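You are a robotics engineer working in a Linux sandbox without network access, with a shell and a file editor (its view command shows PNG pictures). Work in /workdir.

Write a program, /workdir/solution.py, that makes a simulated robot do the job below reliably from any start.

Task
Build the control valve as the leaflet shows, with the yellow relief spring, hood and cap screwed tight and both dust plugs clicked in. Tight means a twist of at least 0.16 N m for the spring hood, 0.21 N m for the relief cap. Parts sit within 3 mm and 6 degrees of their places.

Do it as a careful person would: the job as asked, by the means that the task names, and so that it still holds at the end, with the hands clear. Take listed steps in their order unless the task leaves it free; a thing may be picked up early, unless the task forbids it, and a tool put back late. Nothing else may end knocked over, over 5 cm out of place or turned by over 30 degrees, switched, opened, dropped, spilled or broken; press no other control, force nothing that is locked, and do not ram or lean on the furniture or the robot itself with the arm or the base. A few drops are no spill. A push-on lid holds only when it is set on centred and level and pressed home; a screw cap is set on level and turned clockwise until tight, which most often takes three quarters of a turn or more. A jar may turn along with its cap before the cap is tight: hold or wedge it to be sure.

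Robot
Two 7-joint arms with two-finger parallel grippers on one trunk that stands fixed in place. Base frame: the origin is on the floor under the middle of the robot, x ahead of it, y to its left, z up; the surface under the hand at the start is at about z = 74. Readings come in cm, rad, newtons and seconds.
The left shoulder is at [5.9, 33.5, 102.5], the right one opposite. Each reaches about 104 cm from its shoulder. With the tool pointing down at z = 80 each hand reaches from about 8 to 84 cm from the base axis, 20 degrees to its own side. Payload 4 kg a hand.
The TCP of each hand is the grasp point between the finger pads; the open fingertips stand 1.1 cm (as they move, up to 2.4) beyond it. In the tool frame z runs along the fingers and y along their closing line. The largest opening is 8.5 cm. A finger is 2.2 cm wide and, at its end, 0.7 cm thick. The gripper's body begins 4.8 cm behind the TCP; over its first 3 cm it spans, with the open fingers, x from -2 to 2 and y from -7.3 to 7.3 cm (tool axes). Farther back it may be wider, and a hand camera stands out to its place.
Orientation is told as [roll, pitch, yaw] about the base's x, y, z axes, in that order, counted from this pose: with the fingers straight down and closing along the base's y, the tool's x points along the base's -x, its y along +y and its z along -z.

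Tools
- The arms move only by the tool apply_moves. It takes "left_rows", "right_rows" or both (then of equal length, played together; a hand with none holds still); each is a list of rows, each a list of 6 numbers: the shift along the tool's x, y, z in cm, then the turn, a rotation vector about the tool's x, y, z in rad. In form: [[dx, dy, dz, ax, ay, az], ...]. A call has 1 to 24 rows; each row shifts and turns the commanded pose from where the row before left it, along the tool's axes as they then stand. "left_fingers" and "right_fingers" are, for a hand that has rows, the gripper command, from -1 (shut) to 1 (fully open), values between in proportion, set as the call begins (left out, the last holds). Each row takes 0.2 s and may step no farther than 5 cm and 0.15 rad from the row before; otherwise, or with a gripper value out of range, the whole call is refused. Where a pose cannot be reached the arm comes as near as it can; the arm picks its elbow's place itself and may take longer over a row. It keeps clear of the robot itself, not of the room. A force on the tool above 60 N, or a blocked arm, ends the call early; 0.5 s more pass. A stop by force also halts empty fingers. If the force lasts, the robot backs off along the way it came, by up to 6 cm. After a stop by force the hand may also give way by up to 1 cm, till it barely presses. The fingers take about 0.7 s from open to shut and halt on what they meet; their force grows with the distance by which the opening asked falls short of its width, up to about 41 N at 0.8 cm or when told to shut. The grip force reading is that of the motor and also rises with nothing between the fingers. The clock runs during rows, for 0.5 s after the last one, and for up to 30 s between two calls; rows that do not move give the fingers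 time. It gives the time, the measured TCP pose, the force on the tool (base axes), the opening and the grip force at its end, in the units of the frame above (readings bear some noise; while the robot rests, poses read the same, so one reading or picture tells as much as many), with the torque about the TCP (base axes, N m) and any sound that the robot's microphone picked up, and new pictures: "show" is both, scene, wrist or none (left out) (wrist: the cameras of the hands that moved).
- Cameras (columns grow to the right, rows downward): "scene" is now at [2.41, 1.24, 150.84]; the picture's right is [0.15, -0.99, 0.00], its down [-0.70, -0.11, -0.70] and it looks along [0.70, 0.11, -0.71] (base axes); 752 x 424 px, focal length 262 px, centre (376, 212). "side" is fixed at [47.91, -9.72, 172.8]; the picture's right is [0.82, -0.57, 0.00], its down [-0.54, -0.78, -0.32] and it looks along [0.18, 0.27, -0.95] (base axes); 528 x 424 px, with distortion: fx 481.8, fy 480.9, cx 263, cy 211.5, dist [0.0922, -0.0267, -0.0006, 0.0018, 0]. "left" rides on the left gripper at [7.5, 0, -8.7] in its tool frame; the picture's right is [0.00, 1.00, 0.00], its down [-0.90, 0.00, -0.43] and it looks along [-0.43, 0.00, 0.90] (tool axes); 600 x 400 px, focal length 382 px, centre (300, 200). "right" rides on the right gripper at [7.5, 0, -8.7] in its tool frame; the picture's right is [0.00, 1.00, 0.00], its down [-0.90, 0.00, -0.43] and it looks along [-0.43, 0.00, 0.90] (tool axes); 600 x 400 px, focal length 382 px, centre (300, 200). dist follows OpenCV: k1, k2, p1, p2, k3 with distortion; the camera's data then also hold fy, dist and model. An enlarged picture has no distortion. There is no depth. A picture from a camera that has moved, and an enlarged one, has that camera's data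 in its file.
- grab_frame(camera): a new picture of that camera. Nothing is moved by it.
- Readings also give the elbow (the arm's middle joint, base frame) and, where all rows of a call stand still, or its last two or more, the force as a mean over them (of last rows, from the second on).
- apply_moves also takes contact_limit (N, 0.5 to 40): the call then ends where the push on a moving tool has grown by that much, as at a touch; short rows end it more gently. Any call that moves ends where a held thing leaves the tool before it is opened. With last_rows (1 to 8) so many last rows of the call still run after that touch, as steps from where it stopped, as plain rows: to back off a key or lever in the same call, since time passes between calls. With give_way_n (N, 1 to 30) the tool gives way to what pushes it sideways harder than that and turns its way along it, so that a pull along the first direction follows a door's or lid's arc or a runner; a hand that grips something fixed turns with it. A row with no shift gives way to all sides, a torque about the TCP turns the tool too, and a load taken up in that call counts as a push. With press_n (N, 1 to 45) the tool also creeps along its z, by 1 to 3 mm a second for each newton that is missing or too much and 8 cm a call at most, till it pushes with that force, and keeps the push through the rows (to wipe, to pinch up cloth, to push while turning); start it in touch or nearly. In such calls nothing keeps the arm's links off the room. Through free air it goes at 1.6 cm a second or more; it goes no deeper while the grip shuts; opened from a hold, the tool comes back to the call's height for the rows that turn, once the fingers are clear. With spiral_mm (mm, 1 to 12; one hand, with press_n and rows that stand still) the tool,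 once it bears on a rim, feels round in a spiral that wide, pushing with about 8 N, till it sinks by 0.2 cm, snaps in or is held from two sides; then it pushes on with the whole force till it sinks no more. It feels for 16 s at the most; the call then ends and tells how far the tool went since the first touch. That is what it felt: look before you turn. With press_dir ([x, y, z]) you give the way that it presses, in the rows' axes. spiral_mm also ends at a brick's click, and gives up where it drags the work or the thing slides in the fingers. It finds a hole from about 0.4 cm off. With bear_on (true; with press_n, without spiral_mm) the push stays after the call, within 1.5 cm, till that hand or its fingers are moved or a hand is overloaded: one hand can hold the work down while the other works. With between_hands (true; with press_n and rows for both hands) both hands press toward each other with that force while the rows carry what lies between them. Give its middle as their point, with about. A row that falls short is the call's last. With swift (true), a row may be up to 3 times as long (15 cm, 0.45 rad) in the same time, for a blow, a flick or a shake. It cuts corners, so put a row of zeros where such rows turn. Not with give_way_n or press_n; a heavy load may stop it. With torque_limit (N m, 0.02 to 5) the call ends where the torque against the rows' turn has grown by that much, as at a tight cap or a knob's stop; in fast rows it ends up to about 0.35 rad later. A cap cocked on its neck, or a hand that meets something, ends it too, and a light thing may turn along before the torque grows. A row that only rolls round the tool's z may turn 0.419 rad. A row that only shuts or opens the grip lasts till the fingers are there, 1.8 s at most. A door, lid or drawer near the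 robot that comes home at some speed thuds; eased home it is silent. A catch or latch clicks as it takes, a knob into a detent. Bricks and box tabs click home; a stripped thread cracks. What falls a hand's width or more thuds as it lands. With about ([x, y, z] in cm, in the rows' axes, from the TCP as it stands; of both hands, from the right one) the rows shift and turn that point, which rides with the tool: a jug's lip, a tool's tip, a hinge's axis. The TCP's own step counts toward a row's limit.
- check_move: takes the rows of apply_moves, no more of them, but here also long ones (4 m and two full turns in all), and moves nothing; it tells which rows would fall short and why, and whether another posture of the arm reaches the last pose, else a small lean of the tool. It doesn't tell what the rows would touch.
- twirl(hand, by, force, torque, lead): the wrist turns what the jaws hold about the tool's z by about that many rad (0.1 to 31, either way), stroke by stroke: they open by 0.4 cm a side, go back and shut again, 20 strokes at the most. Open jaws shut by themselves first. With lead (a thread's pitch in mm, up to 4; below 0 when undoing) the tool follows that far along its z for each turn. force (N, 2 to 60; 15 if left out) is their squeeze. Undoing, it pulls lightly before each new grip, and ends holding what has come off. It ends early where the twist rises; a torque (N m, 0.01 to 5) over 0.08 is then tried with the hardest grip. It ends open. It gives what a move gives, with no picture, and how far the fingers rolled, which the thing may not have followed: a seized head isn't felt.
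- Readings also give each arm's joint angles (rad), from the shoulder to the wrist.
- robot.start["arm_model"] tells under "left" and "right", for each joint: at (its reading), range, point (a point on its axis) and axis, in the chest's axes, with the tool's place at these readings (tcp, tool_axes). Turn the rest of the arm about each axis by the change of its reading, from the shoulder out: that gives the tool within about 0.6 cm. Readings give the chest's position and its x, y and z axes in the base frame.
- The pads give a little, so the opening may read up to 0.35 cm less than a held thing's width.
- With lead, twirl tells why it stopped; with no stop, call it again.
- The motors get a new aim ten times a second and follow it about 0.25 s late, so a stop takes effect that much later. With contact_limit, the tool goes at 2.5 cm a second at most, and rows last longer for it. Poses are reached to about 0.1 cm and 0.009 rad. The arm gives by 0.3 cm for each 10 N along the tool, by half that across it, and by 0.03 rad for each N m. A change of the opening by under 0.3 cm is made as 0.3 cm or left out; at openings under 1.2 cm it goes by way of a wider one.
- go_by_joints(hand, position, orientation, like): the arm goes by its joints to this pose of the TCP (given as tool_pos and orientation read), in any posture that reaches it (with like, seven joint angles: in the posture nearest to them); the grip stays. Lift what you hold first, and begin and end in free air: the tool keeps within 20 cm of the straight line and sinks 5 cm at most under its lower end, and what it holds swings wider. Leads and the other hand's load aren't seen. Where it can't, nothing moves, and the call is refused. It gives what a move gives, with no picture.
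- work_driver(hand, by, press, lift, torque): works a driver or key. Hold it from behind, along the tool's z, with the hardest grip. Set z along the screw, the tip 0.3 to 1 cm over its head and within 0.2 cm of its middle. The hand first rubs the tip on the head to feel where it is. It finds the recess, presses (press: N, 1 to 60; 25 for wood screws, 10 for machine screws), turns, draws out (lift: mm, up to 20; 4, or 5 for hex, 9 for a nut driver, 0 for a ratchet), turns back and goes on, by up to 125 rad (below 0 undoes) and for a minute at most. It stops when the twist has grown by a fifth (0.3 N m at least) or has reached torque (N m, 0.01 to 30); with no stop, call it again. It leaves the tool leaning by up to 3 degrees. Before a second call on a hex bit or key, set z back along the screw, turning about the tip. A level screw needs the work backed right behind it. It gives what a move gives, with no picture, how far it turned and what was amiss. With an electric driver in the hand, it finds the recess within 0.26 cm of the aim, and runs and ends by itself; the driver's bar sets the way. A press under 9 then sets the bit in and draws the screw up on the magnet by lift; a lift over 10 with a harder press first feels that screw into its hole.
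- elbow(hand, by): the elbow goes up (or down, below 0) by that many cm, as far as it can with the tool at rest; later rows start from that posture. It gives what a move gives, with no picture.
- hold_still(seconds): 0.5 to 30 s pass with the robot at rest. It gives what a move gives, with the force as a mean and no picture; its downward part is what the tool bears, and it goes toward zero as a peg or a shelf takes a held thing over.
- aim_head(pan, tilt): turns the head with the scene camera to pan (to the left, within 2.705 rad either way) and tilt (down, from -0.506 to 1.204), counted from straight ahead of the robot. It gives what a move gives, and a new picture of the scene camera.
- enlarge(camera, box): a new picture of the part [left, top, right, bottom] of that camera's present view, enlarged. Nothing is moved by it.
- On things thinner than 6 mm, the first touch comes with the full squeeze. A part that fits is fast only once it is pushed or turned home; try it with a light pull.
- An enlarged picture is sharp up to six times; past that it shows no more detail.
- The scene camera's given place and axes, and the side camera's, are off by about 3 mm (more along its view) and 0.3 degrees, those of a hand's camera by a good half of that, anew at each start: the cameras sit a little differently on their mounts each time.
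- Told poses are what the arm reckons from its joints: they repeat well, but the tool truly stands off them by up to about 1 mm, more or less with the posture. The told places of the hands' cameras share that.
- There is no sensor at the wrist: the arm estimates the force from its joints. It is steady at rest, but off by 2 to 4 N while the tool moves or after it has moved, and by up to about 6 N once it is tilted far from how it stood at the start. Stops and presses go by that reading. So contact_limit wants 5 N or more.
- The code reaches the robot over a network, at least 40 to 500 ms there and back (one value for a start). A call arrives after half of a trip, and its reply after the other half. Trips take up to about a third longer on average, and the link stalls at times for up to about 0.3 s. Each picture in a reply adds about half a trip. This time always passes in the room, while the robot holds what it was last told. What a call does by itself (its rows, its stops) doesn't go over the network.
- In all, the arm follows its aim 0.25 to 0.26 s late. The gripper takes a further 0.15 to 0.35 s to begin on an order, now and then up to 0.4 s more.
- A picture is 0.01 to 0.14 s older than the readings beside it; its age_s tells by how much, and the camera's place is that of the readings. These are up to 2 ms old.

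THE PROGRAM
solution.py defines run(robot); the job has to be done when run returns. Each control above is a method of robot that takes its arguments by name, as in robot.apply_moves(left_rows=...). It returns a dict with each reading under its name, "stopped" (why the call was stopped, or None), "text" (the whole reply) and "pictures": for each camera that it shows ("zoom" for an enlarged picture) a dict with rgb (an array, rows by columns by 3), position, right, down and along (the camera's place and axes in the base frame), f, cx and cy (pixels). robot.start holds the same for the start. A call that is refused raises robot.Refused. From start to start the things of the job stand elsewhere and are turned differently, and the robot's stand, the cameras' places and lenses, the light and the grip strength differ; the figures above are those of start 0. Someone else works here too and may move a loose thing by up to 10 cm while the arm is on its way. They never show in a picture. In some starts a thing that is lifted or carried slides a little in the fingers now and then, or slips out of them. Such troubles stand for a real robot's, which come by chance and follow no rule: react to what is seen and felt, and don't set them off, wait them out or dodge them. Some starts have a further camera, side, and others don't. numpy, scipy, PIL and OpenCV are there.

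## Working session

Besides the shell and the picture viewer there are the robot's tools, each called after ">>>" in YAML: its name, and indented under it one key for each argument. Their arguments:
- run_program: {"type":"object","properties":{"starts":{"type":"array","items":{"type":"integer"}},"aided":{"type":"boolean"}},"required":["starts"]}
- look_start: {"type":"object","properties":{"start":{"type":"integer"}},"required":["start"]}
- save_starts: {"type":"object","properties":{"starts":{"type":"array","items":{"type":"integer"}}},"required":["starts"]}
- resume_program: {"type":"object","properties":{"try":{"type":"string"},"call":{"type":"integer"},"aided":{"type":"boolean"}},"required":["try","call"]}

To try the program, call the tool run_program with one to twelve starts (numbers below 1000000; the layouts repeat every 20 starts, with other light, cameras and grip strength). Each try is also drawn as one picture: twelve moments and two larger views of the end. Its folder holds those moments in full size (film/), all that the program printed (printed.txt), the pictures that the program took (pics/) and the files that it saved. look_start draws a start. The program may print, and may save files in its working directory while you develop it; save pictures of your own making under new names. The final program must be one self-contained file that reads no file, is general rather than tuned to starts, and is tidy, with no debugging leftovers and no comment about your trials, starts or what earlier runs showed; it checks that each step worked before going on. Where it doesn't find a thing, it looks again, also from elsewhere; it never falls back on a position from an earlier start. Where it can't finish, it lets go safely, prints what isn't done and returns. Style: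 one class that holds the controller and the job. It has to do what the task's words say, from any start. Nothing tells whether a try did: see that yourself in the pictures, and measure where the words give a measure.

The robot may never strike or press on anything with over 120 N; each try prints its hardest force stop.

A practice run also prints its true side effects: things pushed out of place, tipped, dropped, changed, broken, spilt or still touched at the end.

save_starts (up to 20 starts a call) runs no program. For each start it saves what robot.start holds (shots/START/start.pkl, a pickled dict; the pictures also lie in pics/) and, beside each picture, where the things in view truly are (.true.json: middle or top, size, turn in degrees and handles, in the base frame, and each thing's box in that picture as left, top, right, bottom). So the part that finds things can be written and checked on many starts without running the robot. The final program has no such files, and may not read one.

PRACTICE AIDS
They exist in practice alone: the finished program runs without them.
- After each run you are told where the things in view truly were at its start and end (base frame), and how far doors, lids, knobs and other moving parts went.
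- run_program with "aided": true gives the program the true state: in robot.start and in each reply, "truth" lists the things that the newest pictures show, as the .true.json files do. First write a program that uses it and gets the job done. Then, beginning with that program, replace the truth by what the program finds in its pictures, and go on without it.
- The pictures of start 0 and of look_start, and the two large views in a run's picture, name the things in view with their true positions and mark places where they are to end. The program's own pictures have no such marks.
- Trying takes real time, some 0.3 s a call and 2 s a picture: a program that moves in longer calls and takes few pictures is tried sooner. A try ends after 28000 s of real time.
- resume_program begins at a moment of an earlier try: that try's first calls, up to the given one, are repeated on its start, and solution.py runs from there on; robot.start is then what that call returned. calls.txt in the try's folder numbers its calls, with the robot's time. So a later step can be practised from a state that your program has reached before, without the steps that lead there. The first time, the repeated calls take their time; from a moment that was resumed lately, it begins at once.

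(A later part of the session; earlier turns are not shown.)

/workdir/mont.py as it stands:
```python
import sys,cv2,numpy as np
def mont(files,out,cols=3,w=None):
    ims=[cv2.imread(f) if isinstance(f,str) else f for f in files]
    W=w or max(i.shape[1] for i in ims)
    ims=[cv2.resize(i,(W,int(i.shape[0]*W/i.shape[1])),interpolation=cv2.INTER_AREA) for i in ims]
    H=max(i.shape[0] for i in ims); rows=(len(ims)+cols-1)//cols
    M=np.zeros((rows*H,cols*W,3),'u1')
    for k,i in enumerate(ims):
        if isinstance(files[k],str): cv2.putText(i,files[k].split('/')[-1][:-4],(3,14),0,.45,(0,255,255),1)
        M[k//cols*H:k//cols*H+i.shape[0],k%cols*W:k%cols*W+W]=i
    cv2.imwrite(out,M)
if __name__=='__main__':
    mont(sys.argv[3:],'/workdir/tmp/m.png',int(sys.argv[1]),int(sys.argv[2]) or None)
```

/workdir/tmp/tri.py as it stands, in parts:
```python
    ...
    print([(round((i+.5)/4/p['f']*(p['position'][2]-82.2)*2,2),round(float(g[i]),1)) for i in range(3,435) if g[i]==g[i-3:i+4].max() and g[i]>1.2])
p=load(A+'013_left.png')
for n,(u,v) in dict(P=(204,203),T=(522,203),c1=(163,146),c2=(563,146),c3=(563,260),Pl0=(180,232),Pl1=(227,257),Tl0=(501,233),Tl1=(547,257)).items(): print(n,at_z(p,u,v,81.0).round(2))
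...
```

View /workdir/tmp/m_a.png

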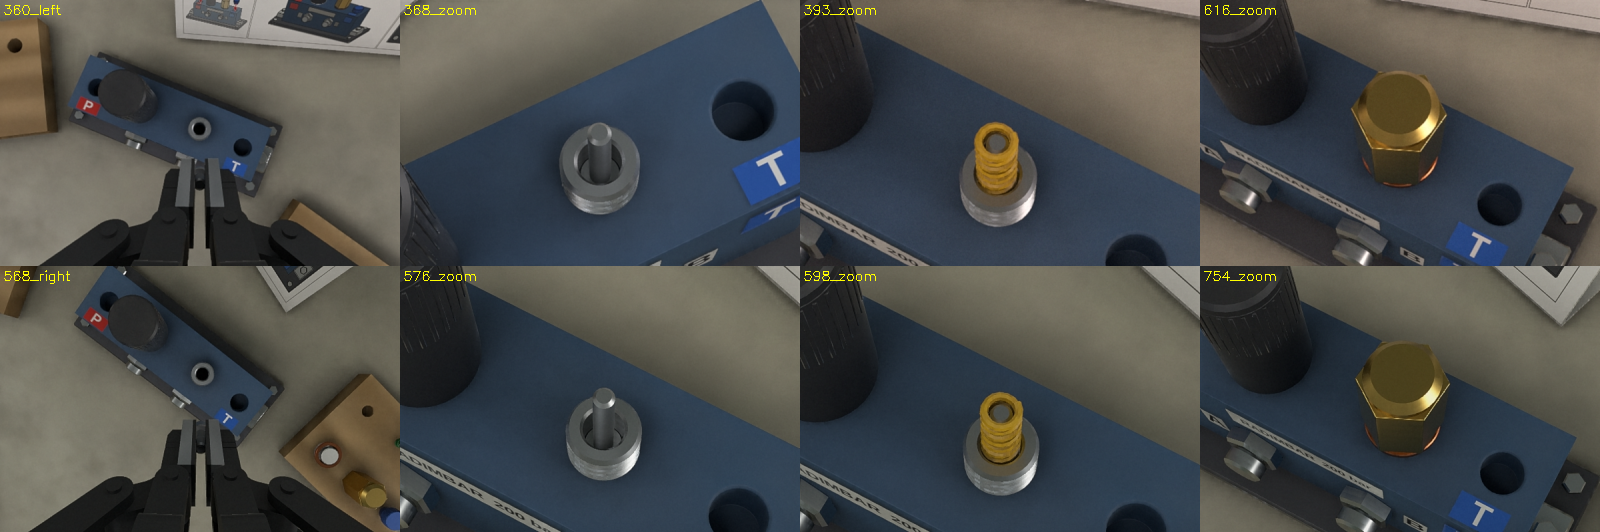

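View /workdir/tmp/m_b.png

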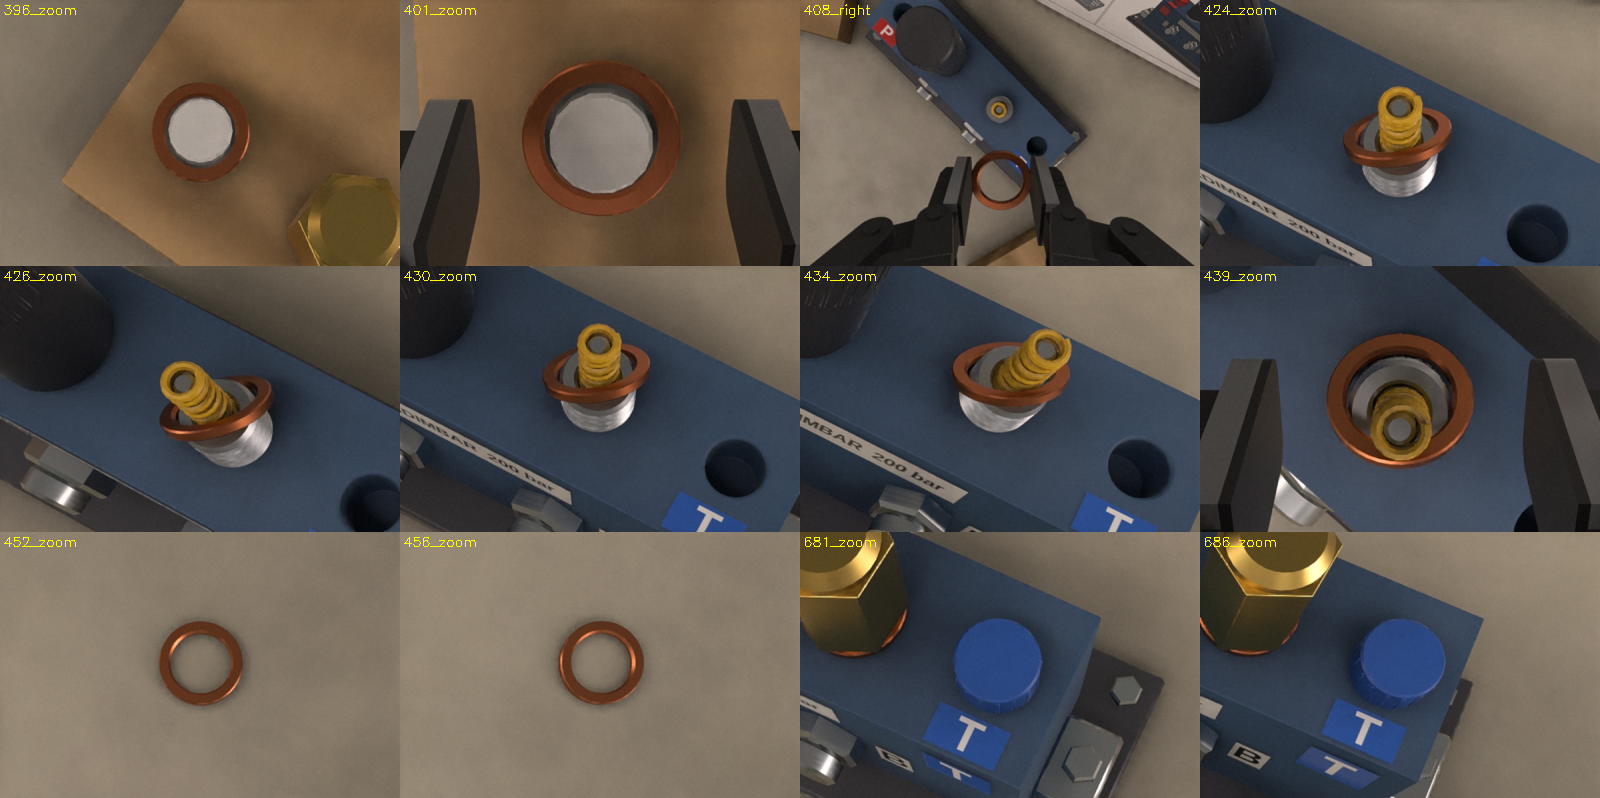

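```bash
cd /workdir && for s in 120 121 122 123 125 126 127 128; do echo "== $s"; ls runs/048_start$s/pics | grep png | sed 's/_zoom.png/z/;s/_left.png/L/;s/_right.png/R/;s/_scene.png/S/;s/_side.png/D/' | awk '{n=substr($0,1,3)+0; if(n>=99) printf "%s ", $0}'; echo; done; grep -il "thud\|left the tool\|leaves the tool\|slip" runs/048_start*/calls.txt; head -c 1500 runs/048_start123/calls.txt; ls runs/048_start123
```

```text
== 120
101z 104z 106z 108z 111z 113z 115z 118z 120z 122z 125z 127z 129z 133z 136z 139z 142z 144z 146z 150z 151L 155z 163L 166z 173z 175z 176L 181z 188L 197z 199z 200L 205z 212L 220z 222z 223L 227z 236L 246z 248z 249L 253z 261L 264z 386z 388z 390z 392z 394z 395L 400z 407L 415z 419z 420R 425z 432R 439z 442z 443R 447z 455R 462z 464z 465R 469z 476R 480z 598z 602z 603L 607z 615L 618z 631z 635z 636R 640z 648R 651z 664z 
== 121
099z 103z 104L 108z 117L 120z 128z 130z 131L 136z 145L 153z 155z 156L 161z 170L 179z 181z 182L 186z 189z 191z 193z 196L 198L 201L 203L 205L 207L 209L 211L 213L 216L 218L 220L 224R 226R 229R 231R 233R 235R 237R 239R 241R 244R 246R 248R 252z 254z 256z 259z 262z 265z 269z 273z 282L 289z 291z 292L 296z 305L 308z 430z 432z 433L 439z 446R 453z 455z 456R 461z 468R 475z 477z 478R 482z 490R 498z 500z 501R 505z 512R 515z 637z 640z 641L 645z 653L 656z 670z 673z 674R 678z 686R 689z 703z 
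== 122
100z 102z 103L 108z 122z 123L 128z 136L 139z 147z 150z 151L 155z 163L 171z 173z 174L 179z 186L 196z 199z 200L 204z 212L 220z 222z 225z 227z 229z 230L 234z 242L 245z 369z 371z 373z 375z 376L 381z 389R 399z 401z 402R 406z 414R 421z 423z 424R 428z 435R 443z 445z 446R 450z 458R 461z 579z 582z 583L 587z 594L 597z 612z 615z 616R 620z 627R 630z 645z 
== 123
099z 101z 103z 106z 108z 110z 114z 116z 118z 122z 124z 126z 129z 131z 133z 136z 137L 141z 149L 152z 163z 165z 167z 169z 170L 175z 182L 194z 196z 198z 200z 202z 204z 205L 210z 225z 227z 230z 231L 233z 237z 246L 254z 256z 257L 262z 270L 278z 280z 281L 285z 293L 302z 304z 305L 310z 318L 321z 448z 450z 451L 456z 467z 470z 473z 477z 480z 483z 486R 488R 490R 492R 494R 496R 498R 500R 502R 504R 506R 508R 513L 515L 517L 519L 521L 523L 525L 527L 529L 531L 533L 535L 537z 539z 541z 544z 546z 548z 550z 552z 554z 556z 558z 560z 562z 564z 566z 569z 571z 573z 575z 577z 579z 583z 599z 601z 603z 604L 609z 625z 627z 629z 630R 634z 641R 650z 654z 655R 659z 666R 674z 677z 678R 682z 689R 697z 699z 701z 703z 705z 706R 710z 717R 720z 839z 843z 844L 848z 855L 858z 872z 876z 877R 881z 888R 891z 904z 
== 125
099z 103z 104L 107L 109L 112L 114L 116L 118L 121L 123L 125L 127L 130L 132L 136R 139R 141R 143R 145R 148R 150R 152R 154R 156R 159R 161R 165z 167z 169z 173z 177z 185L 188z 196z 198z 199L 204z 211L 219z 221z 222L 227z 234L 243z 245z 246L 250z 258L 265z 268z 270z 272z 274z 275L 279z 288L 291z 413z 415z 416L 421z 428R 436z 438z 439R 443z 450R 457z 460z 461R 465z 472R 479z 481z 482R 487z 495R 498z 620z 623z 624L 628z 637z 639z 642z 645z 648z 651z 654z 657z 660z 663L 665L 667L 669L 671L 673L 675L 677L 679L 681L 683L 685L 690R 692R 694R 696R 698R 700R 702R 704R 706R 708R 710R 712R 715z 718z 721z 723z 725z 727z 732z 747z 750z 753z 754R 758z 768z 776z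 779z 782z 783R 788z 795L 798z 815z 818z 819R 823z 830R 833z 850z 
== 126
099z 101z 103z 106z 108z 110z 114z 116z 118z 122z 124z 126z 130z 132z 134z 137z 139z 141z 145z 147z 149z 152z 154z 156z 158z 160z 163z 165z 167z 169z 173z 174L 178z 186L 189z 197z 199z 200L 204z 212L 219z 221z 222L 227z 234L 243z 245z 246L 250z 258L 265z 267z 269z 271z 273z 274L 279z 286L 289z 415z 419z 420R 424z 431R 438z 440z 441R 445z 453R 460z 462z 463R 467z 474R 482z 484z 485R 489z 496R 499z 616z 619z 620L 625z 632L 635z 649z 652z 653R 657z 665R 668z 683z 
== 127
100z 102z 104z 108z 110z 112z 115z 117z 119z 122z 124z 126z 129z 131z 133z 136z 137L 141z 150L 153z 160z 162z 163L 167z 175L 183z 185z 186L 192z 199R 207z 210z 211L 216z 223L 232z 234z 236z 238z 240z 241L 246z 253L 256z 383z 386z 387R 392z 399R 407z 410z 411R 416z 423R 430z 433z 434R 438z 446R 453z 455z 456R 460z 467R 470z 589z 593z 594L 598z 606L 609z 622z 626z 627R 631z 634z 638z 641z 644R 646R 648R 650R 652R 654R 656R 658R 660R 662R 664R 666R 670L 672L 674L 676L 678L 680L 682L 684L 686L 688L 690L 693L 697z 700z 703z 706z 709z 712z 716z 724R 727z 741z 743z 745z 
== 128
100z 101L 106z 115L 118z 130z 132z 133L 138z 146L 154z 156z 157L 162z 171L 180z 182z 183L 187z 195L 204z 206z 207L 211z 220L 223z 348z 351z 352L 357z 365R 372z 374z 375R 379z 387R 394z 396z 397R 401z 408R 416z 418z 420z 422z 424z 425R 429z 436R 440z 559z 562z 563L 567z 576L 579z 593z 596z 597R 601z 608R 612z 627z 
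1 7.8 s go_by_joints
2 9.3 s apply_moves
3 9.5 s grab_frame
4 17.6 s go_by_joints
5 18.9 s apply_moves
6 19.1 s grab_frame
7 21.9 s apply_moves
8 22.1 s grab_frame
9 24.3 s apply_moves
10 24.5 s grab_frame
11 26.4 s apply_moves
12 28.5 s apply_moves
13 28.7 s grab_frame
14 30.5 s apply_moves
15 30.6 s grab_frame
16 32.7 s apply_moves
17 32.9 s grab_frame
18 34.9 s apply_moves
19 35.1 s grab_frame
20 37.3 s apply_moves
21 37.5 s grab_frame
22 39.5 s apply_moves
23 39.7 s grab_frame
24 41.7 s apply_moves
25 41.9 s grab_frame
26 43.7 s apply_moves
27 43.9 s grab_frame
28 46.1 s apply_moves
29 46.3 s grab_frame
30 48.3 s apply_moves
31 48.5 s grab_frame
32 50.5 s apply_moves
33 50.7 s grab_frame
34 52.7 s apply_moves
35 52.9 s grab_frame
36 54.8 s apply_moves
37 57.9 s apply_moves
38 60.7 s apply_moves
39 60.9 s grab_frame
40 62.9 s apply_moves
41 63.1 s grab_frame
42 65.1 s apply_moves
43 65.3 s grab_frame
44 67.3 s apply_moves
45 67.5 s grab_frame
46 69.7 s apply_moves
47 70.0 s grab_frame
48 72.0 s apply_moves
49 72.2 s grab_frame
50 74.2 s apply_moves
51 74.4 s grab_frame
52 76.5 s apply_moves
53 76.7 s grab_frame
54 78.9 s apply_moves
55 79.1 s grab_frame
56 81.1 s apply_moves
57 81.3 s grab_frame
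58 83.1 s apply_moves
59 83.3 s grab_frame
60 85.1 s apply_moves
61 85.3 s grab_frame
62 100.4 s apply_moves
63 100.6 s enlarge
64 102.4 s apply_moves
65 102.6 s enlarge
66 104.8 s apply_moves
67 105.0 s enlarge
68 114.6 s apply_moves
69 116.9 s apply_moves
70 117.2 s enlarge
71 11calls.txt
film
film.png
pics
printed.txt
solution.py
```

```bash
cd /workdir && P=runs/048_start123/pics && python3 mont.py 5 320 $P/163_zoom.png $P/169_zoom.png $P/175_zoom.png $P/182_left.png $P/194_zoom.png $P/200_zoom.png $P/210_zoom.png $P/225_zoom.png $P/230_zoom.png $P/237_zoom.png $P/246_left.png $P/254_zoom.png $P/450_zoom.png $P/456_zoom.png $P/467_zoom.png $P/473_zoom.png $P/577_zoom.png $P/583_zoom.png $P/599_zoom.png $P/603_zoom.png $P/609_zoom.png $P/625_zoom.png $P/634_zoom.png $P/641_right.png $P/650_zoom.png && cp tmp/m.png tmp/m_a.png && P=runs/048_start125/pics Q=runs/048_start129/pics && python3 mont.py 5 320 $P/103_zoom.png $P/169_zoom.png $P/623_zoom.png $P/628_zoom.png $P/637_zoom.png $P/642_zoom.png $P/727_zoom.png $P/732_zoom.png $P/747_zoom.png $P/758_zoom.png $P/768_zoom.png $P/776_zoom.png $P/788_zoom.png $P/798_zoom.png $P/815_zoom.png $Q/106_zoom.png $Q/122_zoom.png $Q/150_zoom.png $Q/155_zoom.png $Q/237_zoom.png $Q/241_zoom.png $Q/253_zoom.png $Q/335_zoom.png $Q/339_zoom.png $Q/356_zoom.png && cp tmp/m.png tmp/m_b.png
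```

```text
(no output)
```

View /workdir/tmp/m_a.png

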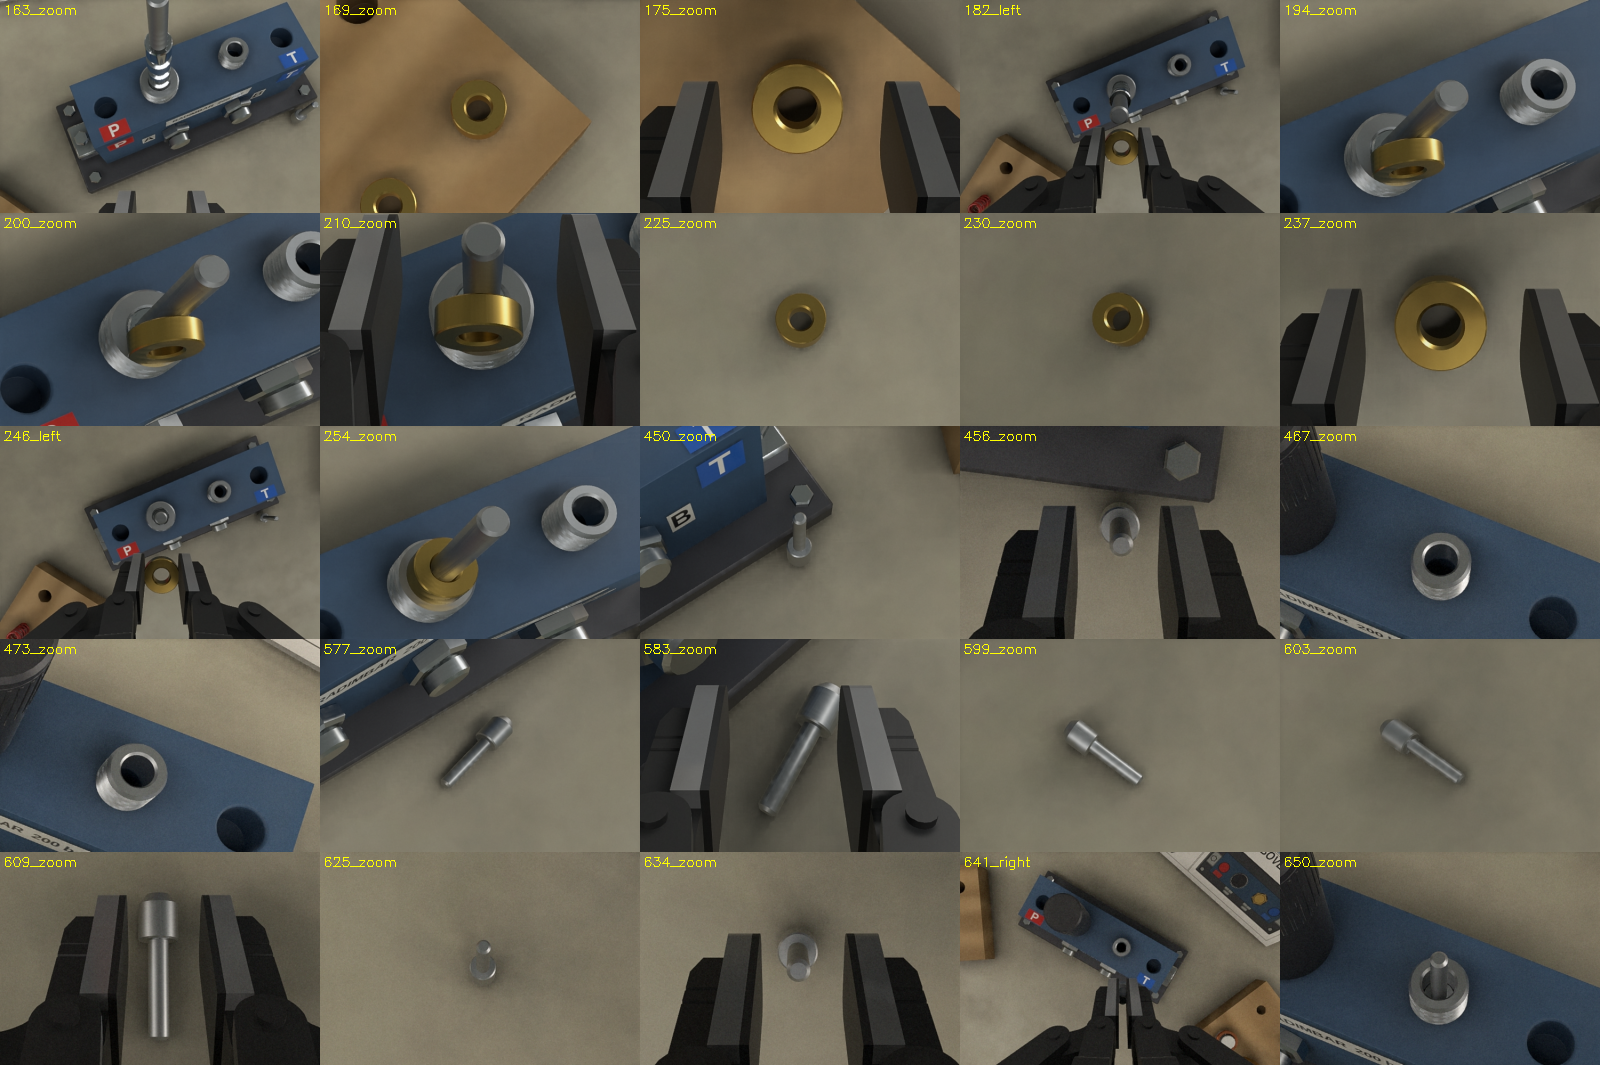

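View /workdir/tmp/m_b.png

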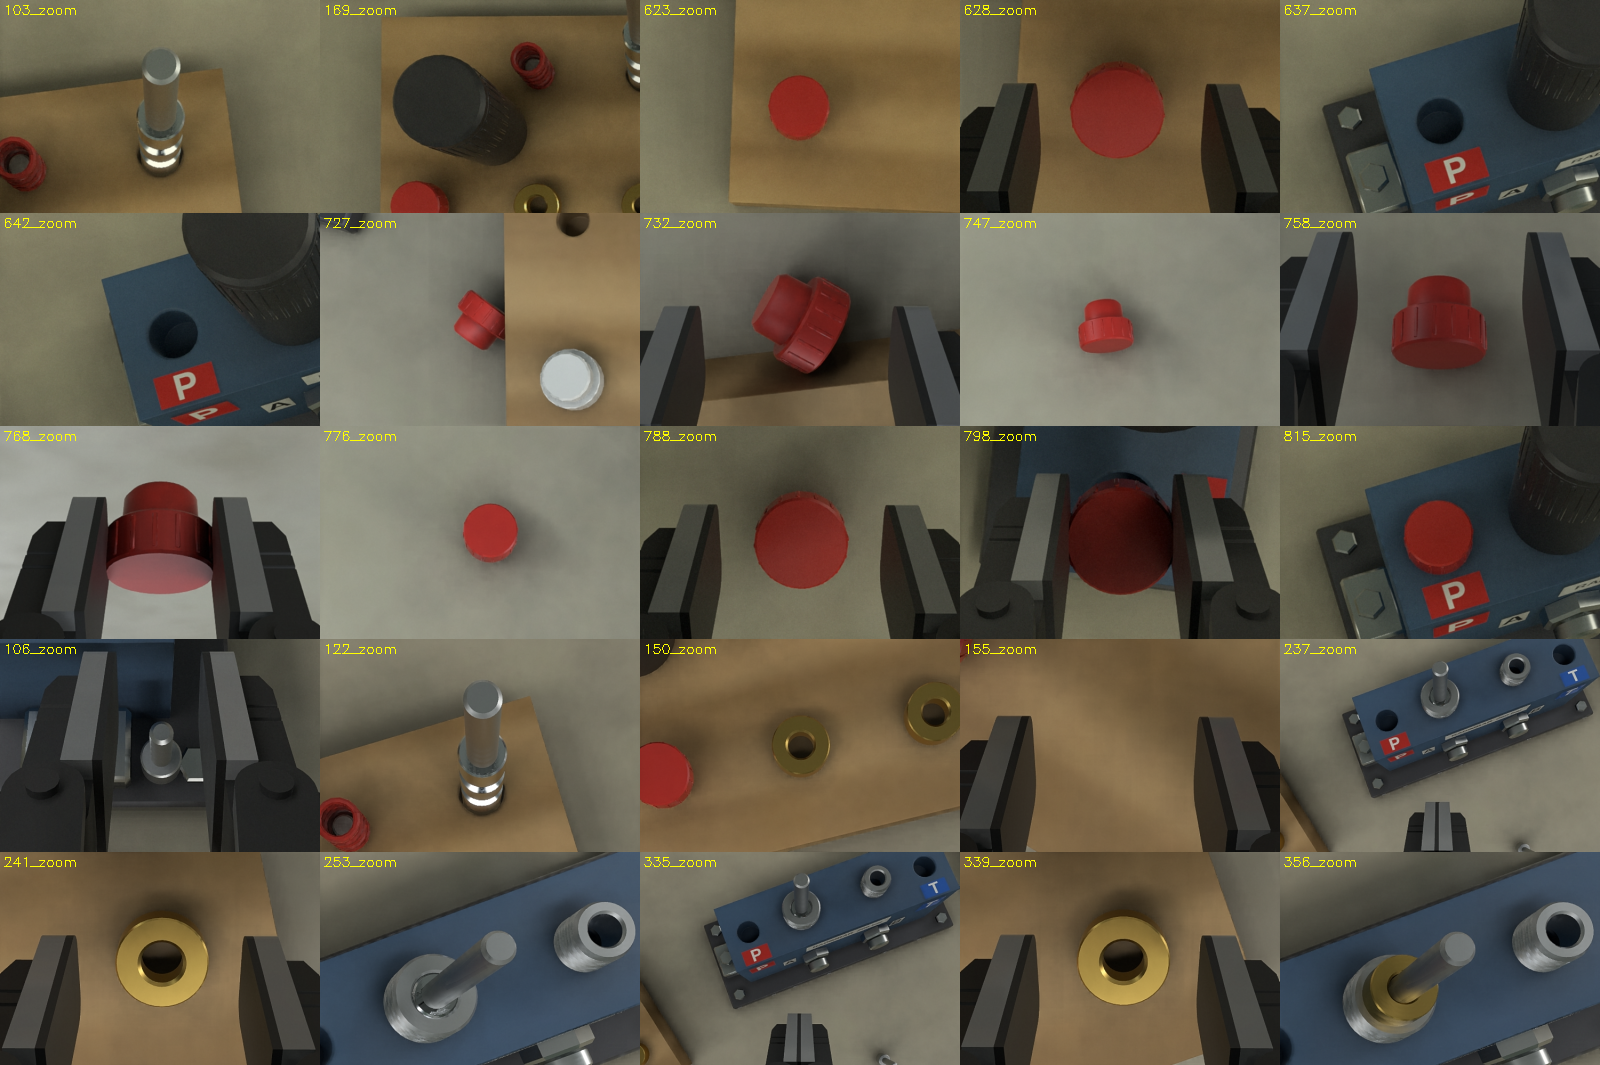

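```bash
cd /workdir && P=runs/048_start121/pics Q=runs/048_start127/pics && python3 mont.py 5 320 $P/181_zoom.png $P/186_zoom.png $P/269_zoom.png $P/273_zoom.png $P/289_zoom.png $Q/626_zoom.png $Q/631_zoom.png $Q/712_zoom.png $Q/716_zoom.png $Q/745_zoom.png runs/048_start129/pics/136_left.png runs/048_start129/pics/235_zoom.png runs/048_start129/pics/348_left.png runs/048_start129/pics/406_zoom.png runs/048_start129/pics/829_zoom.png 2>/dev/null || python3 mont.py 5 320 $P/181_zoom.png $P/186_zoom.png $P/269_zoom.png $P/273_zoom.png $P/289_zoom.png $Q/626_zoom.png $Q/631_zoom.png $Q/712_zoom.png $Q/716_zoom.png $Q/745_zoom.png runs/048_start129/pics/136_left.png runs/048_start129/pics/234_zoom.png runs/048_start129/pics/348_left.png runs/048_start129/pics/406_zoom.png runs/048_start129/pics/829_zoom.png; sed -n 238,256p runs/048_start129/calls.txt; python3 -m py_compile solution.py && grep -c "^class " solution.py && grep -n "open(\|truth\|pickle\|imwrite" solution.py; cmp solution.py runs/048_start129/solution.py && echo "same as tried"
```

```text
238 387.4 s grab_frame
239 389.4 s apply_moves
240 389.5 s grab_frame
241 391.5 s apply_moves
242 391.6 s grab_frame
243 393.4 s apply_moves
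244 393.5 s grab_frame
245 395.5 s apply_moves
246 395.7 s grab_frame
247 397.4 s apply_moves
248 397.6 s grab_frame
249 399.9 s apply_moves
250 400.1 s grab_frame
251 402.0 s apply_moves
252 402.2 s grab_frame
253 404.1 s apply_moves
254 404.3 s grab_frame
255 406.2 s apply_moves
256 406.4 s grab_frame
1
same as tried
```

View /workdir/tmp/m.png

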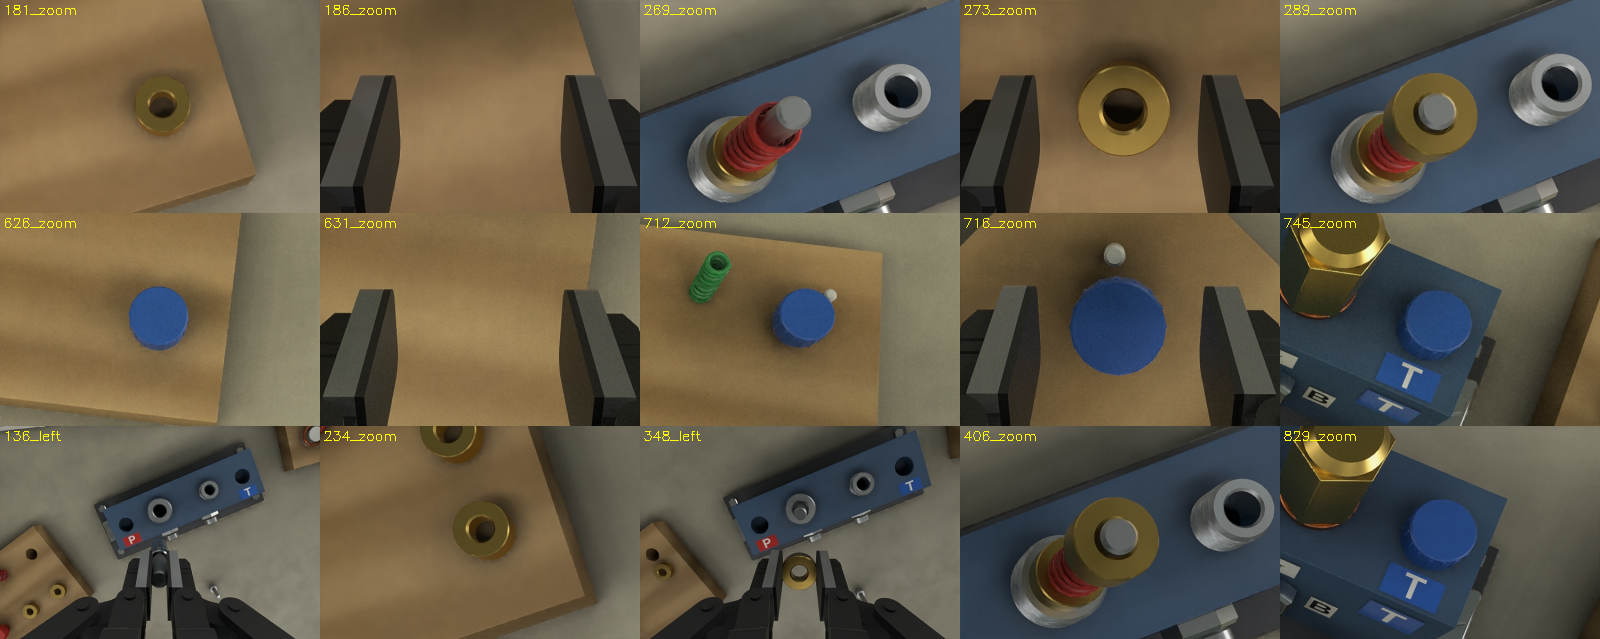

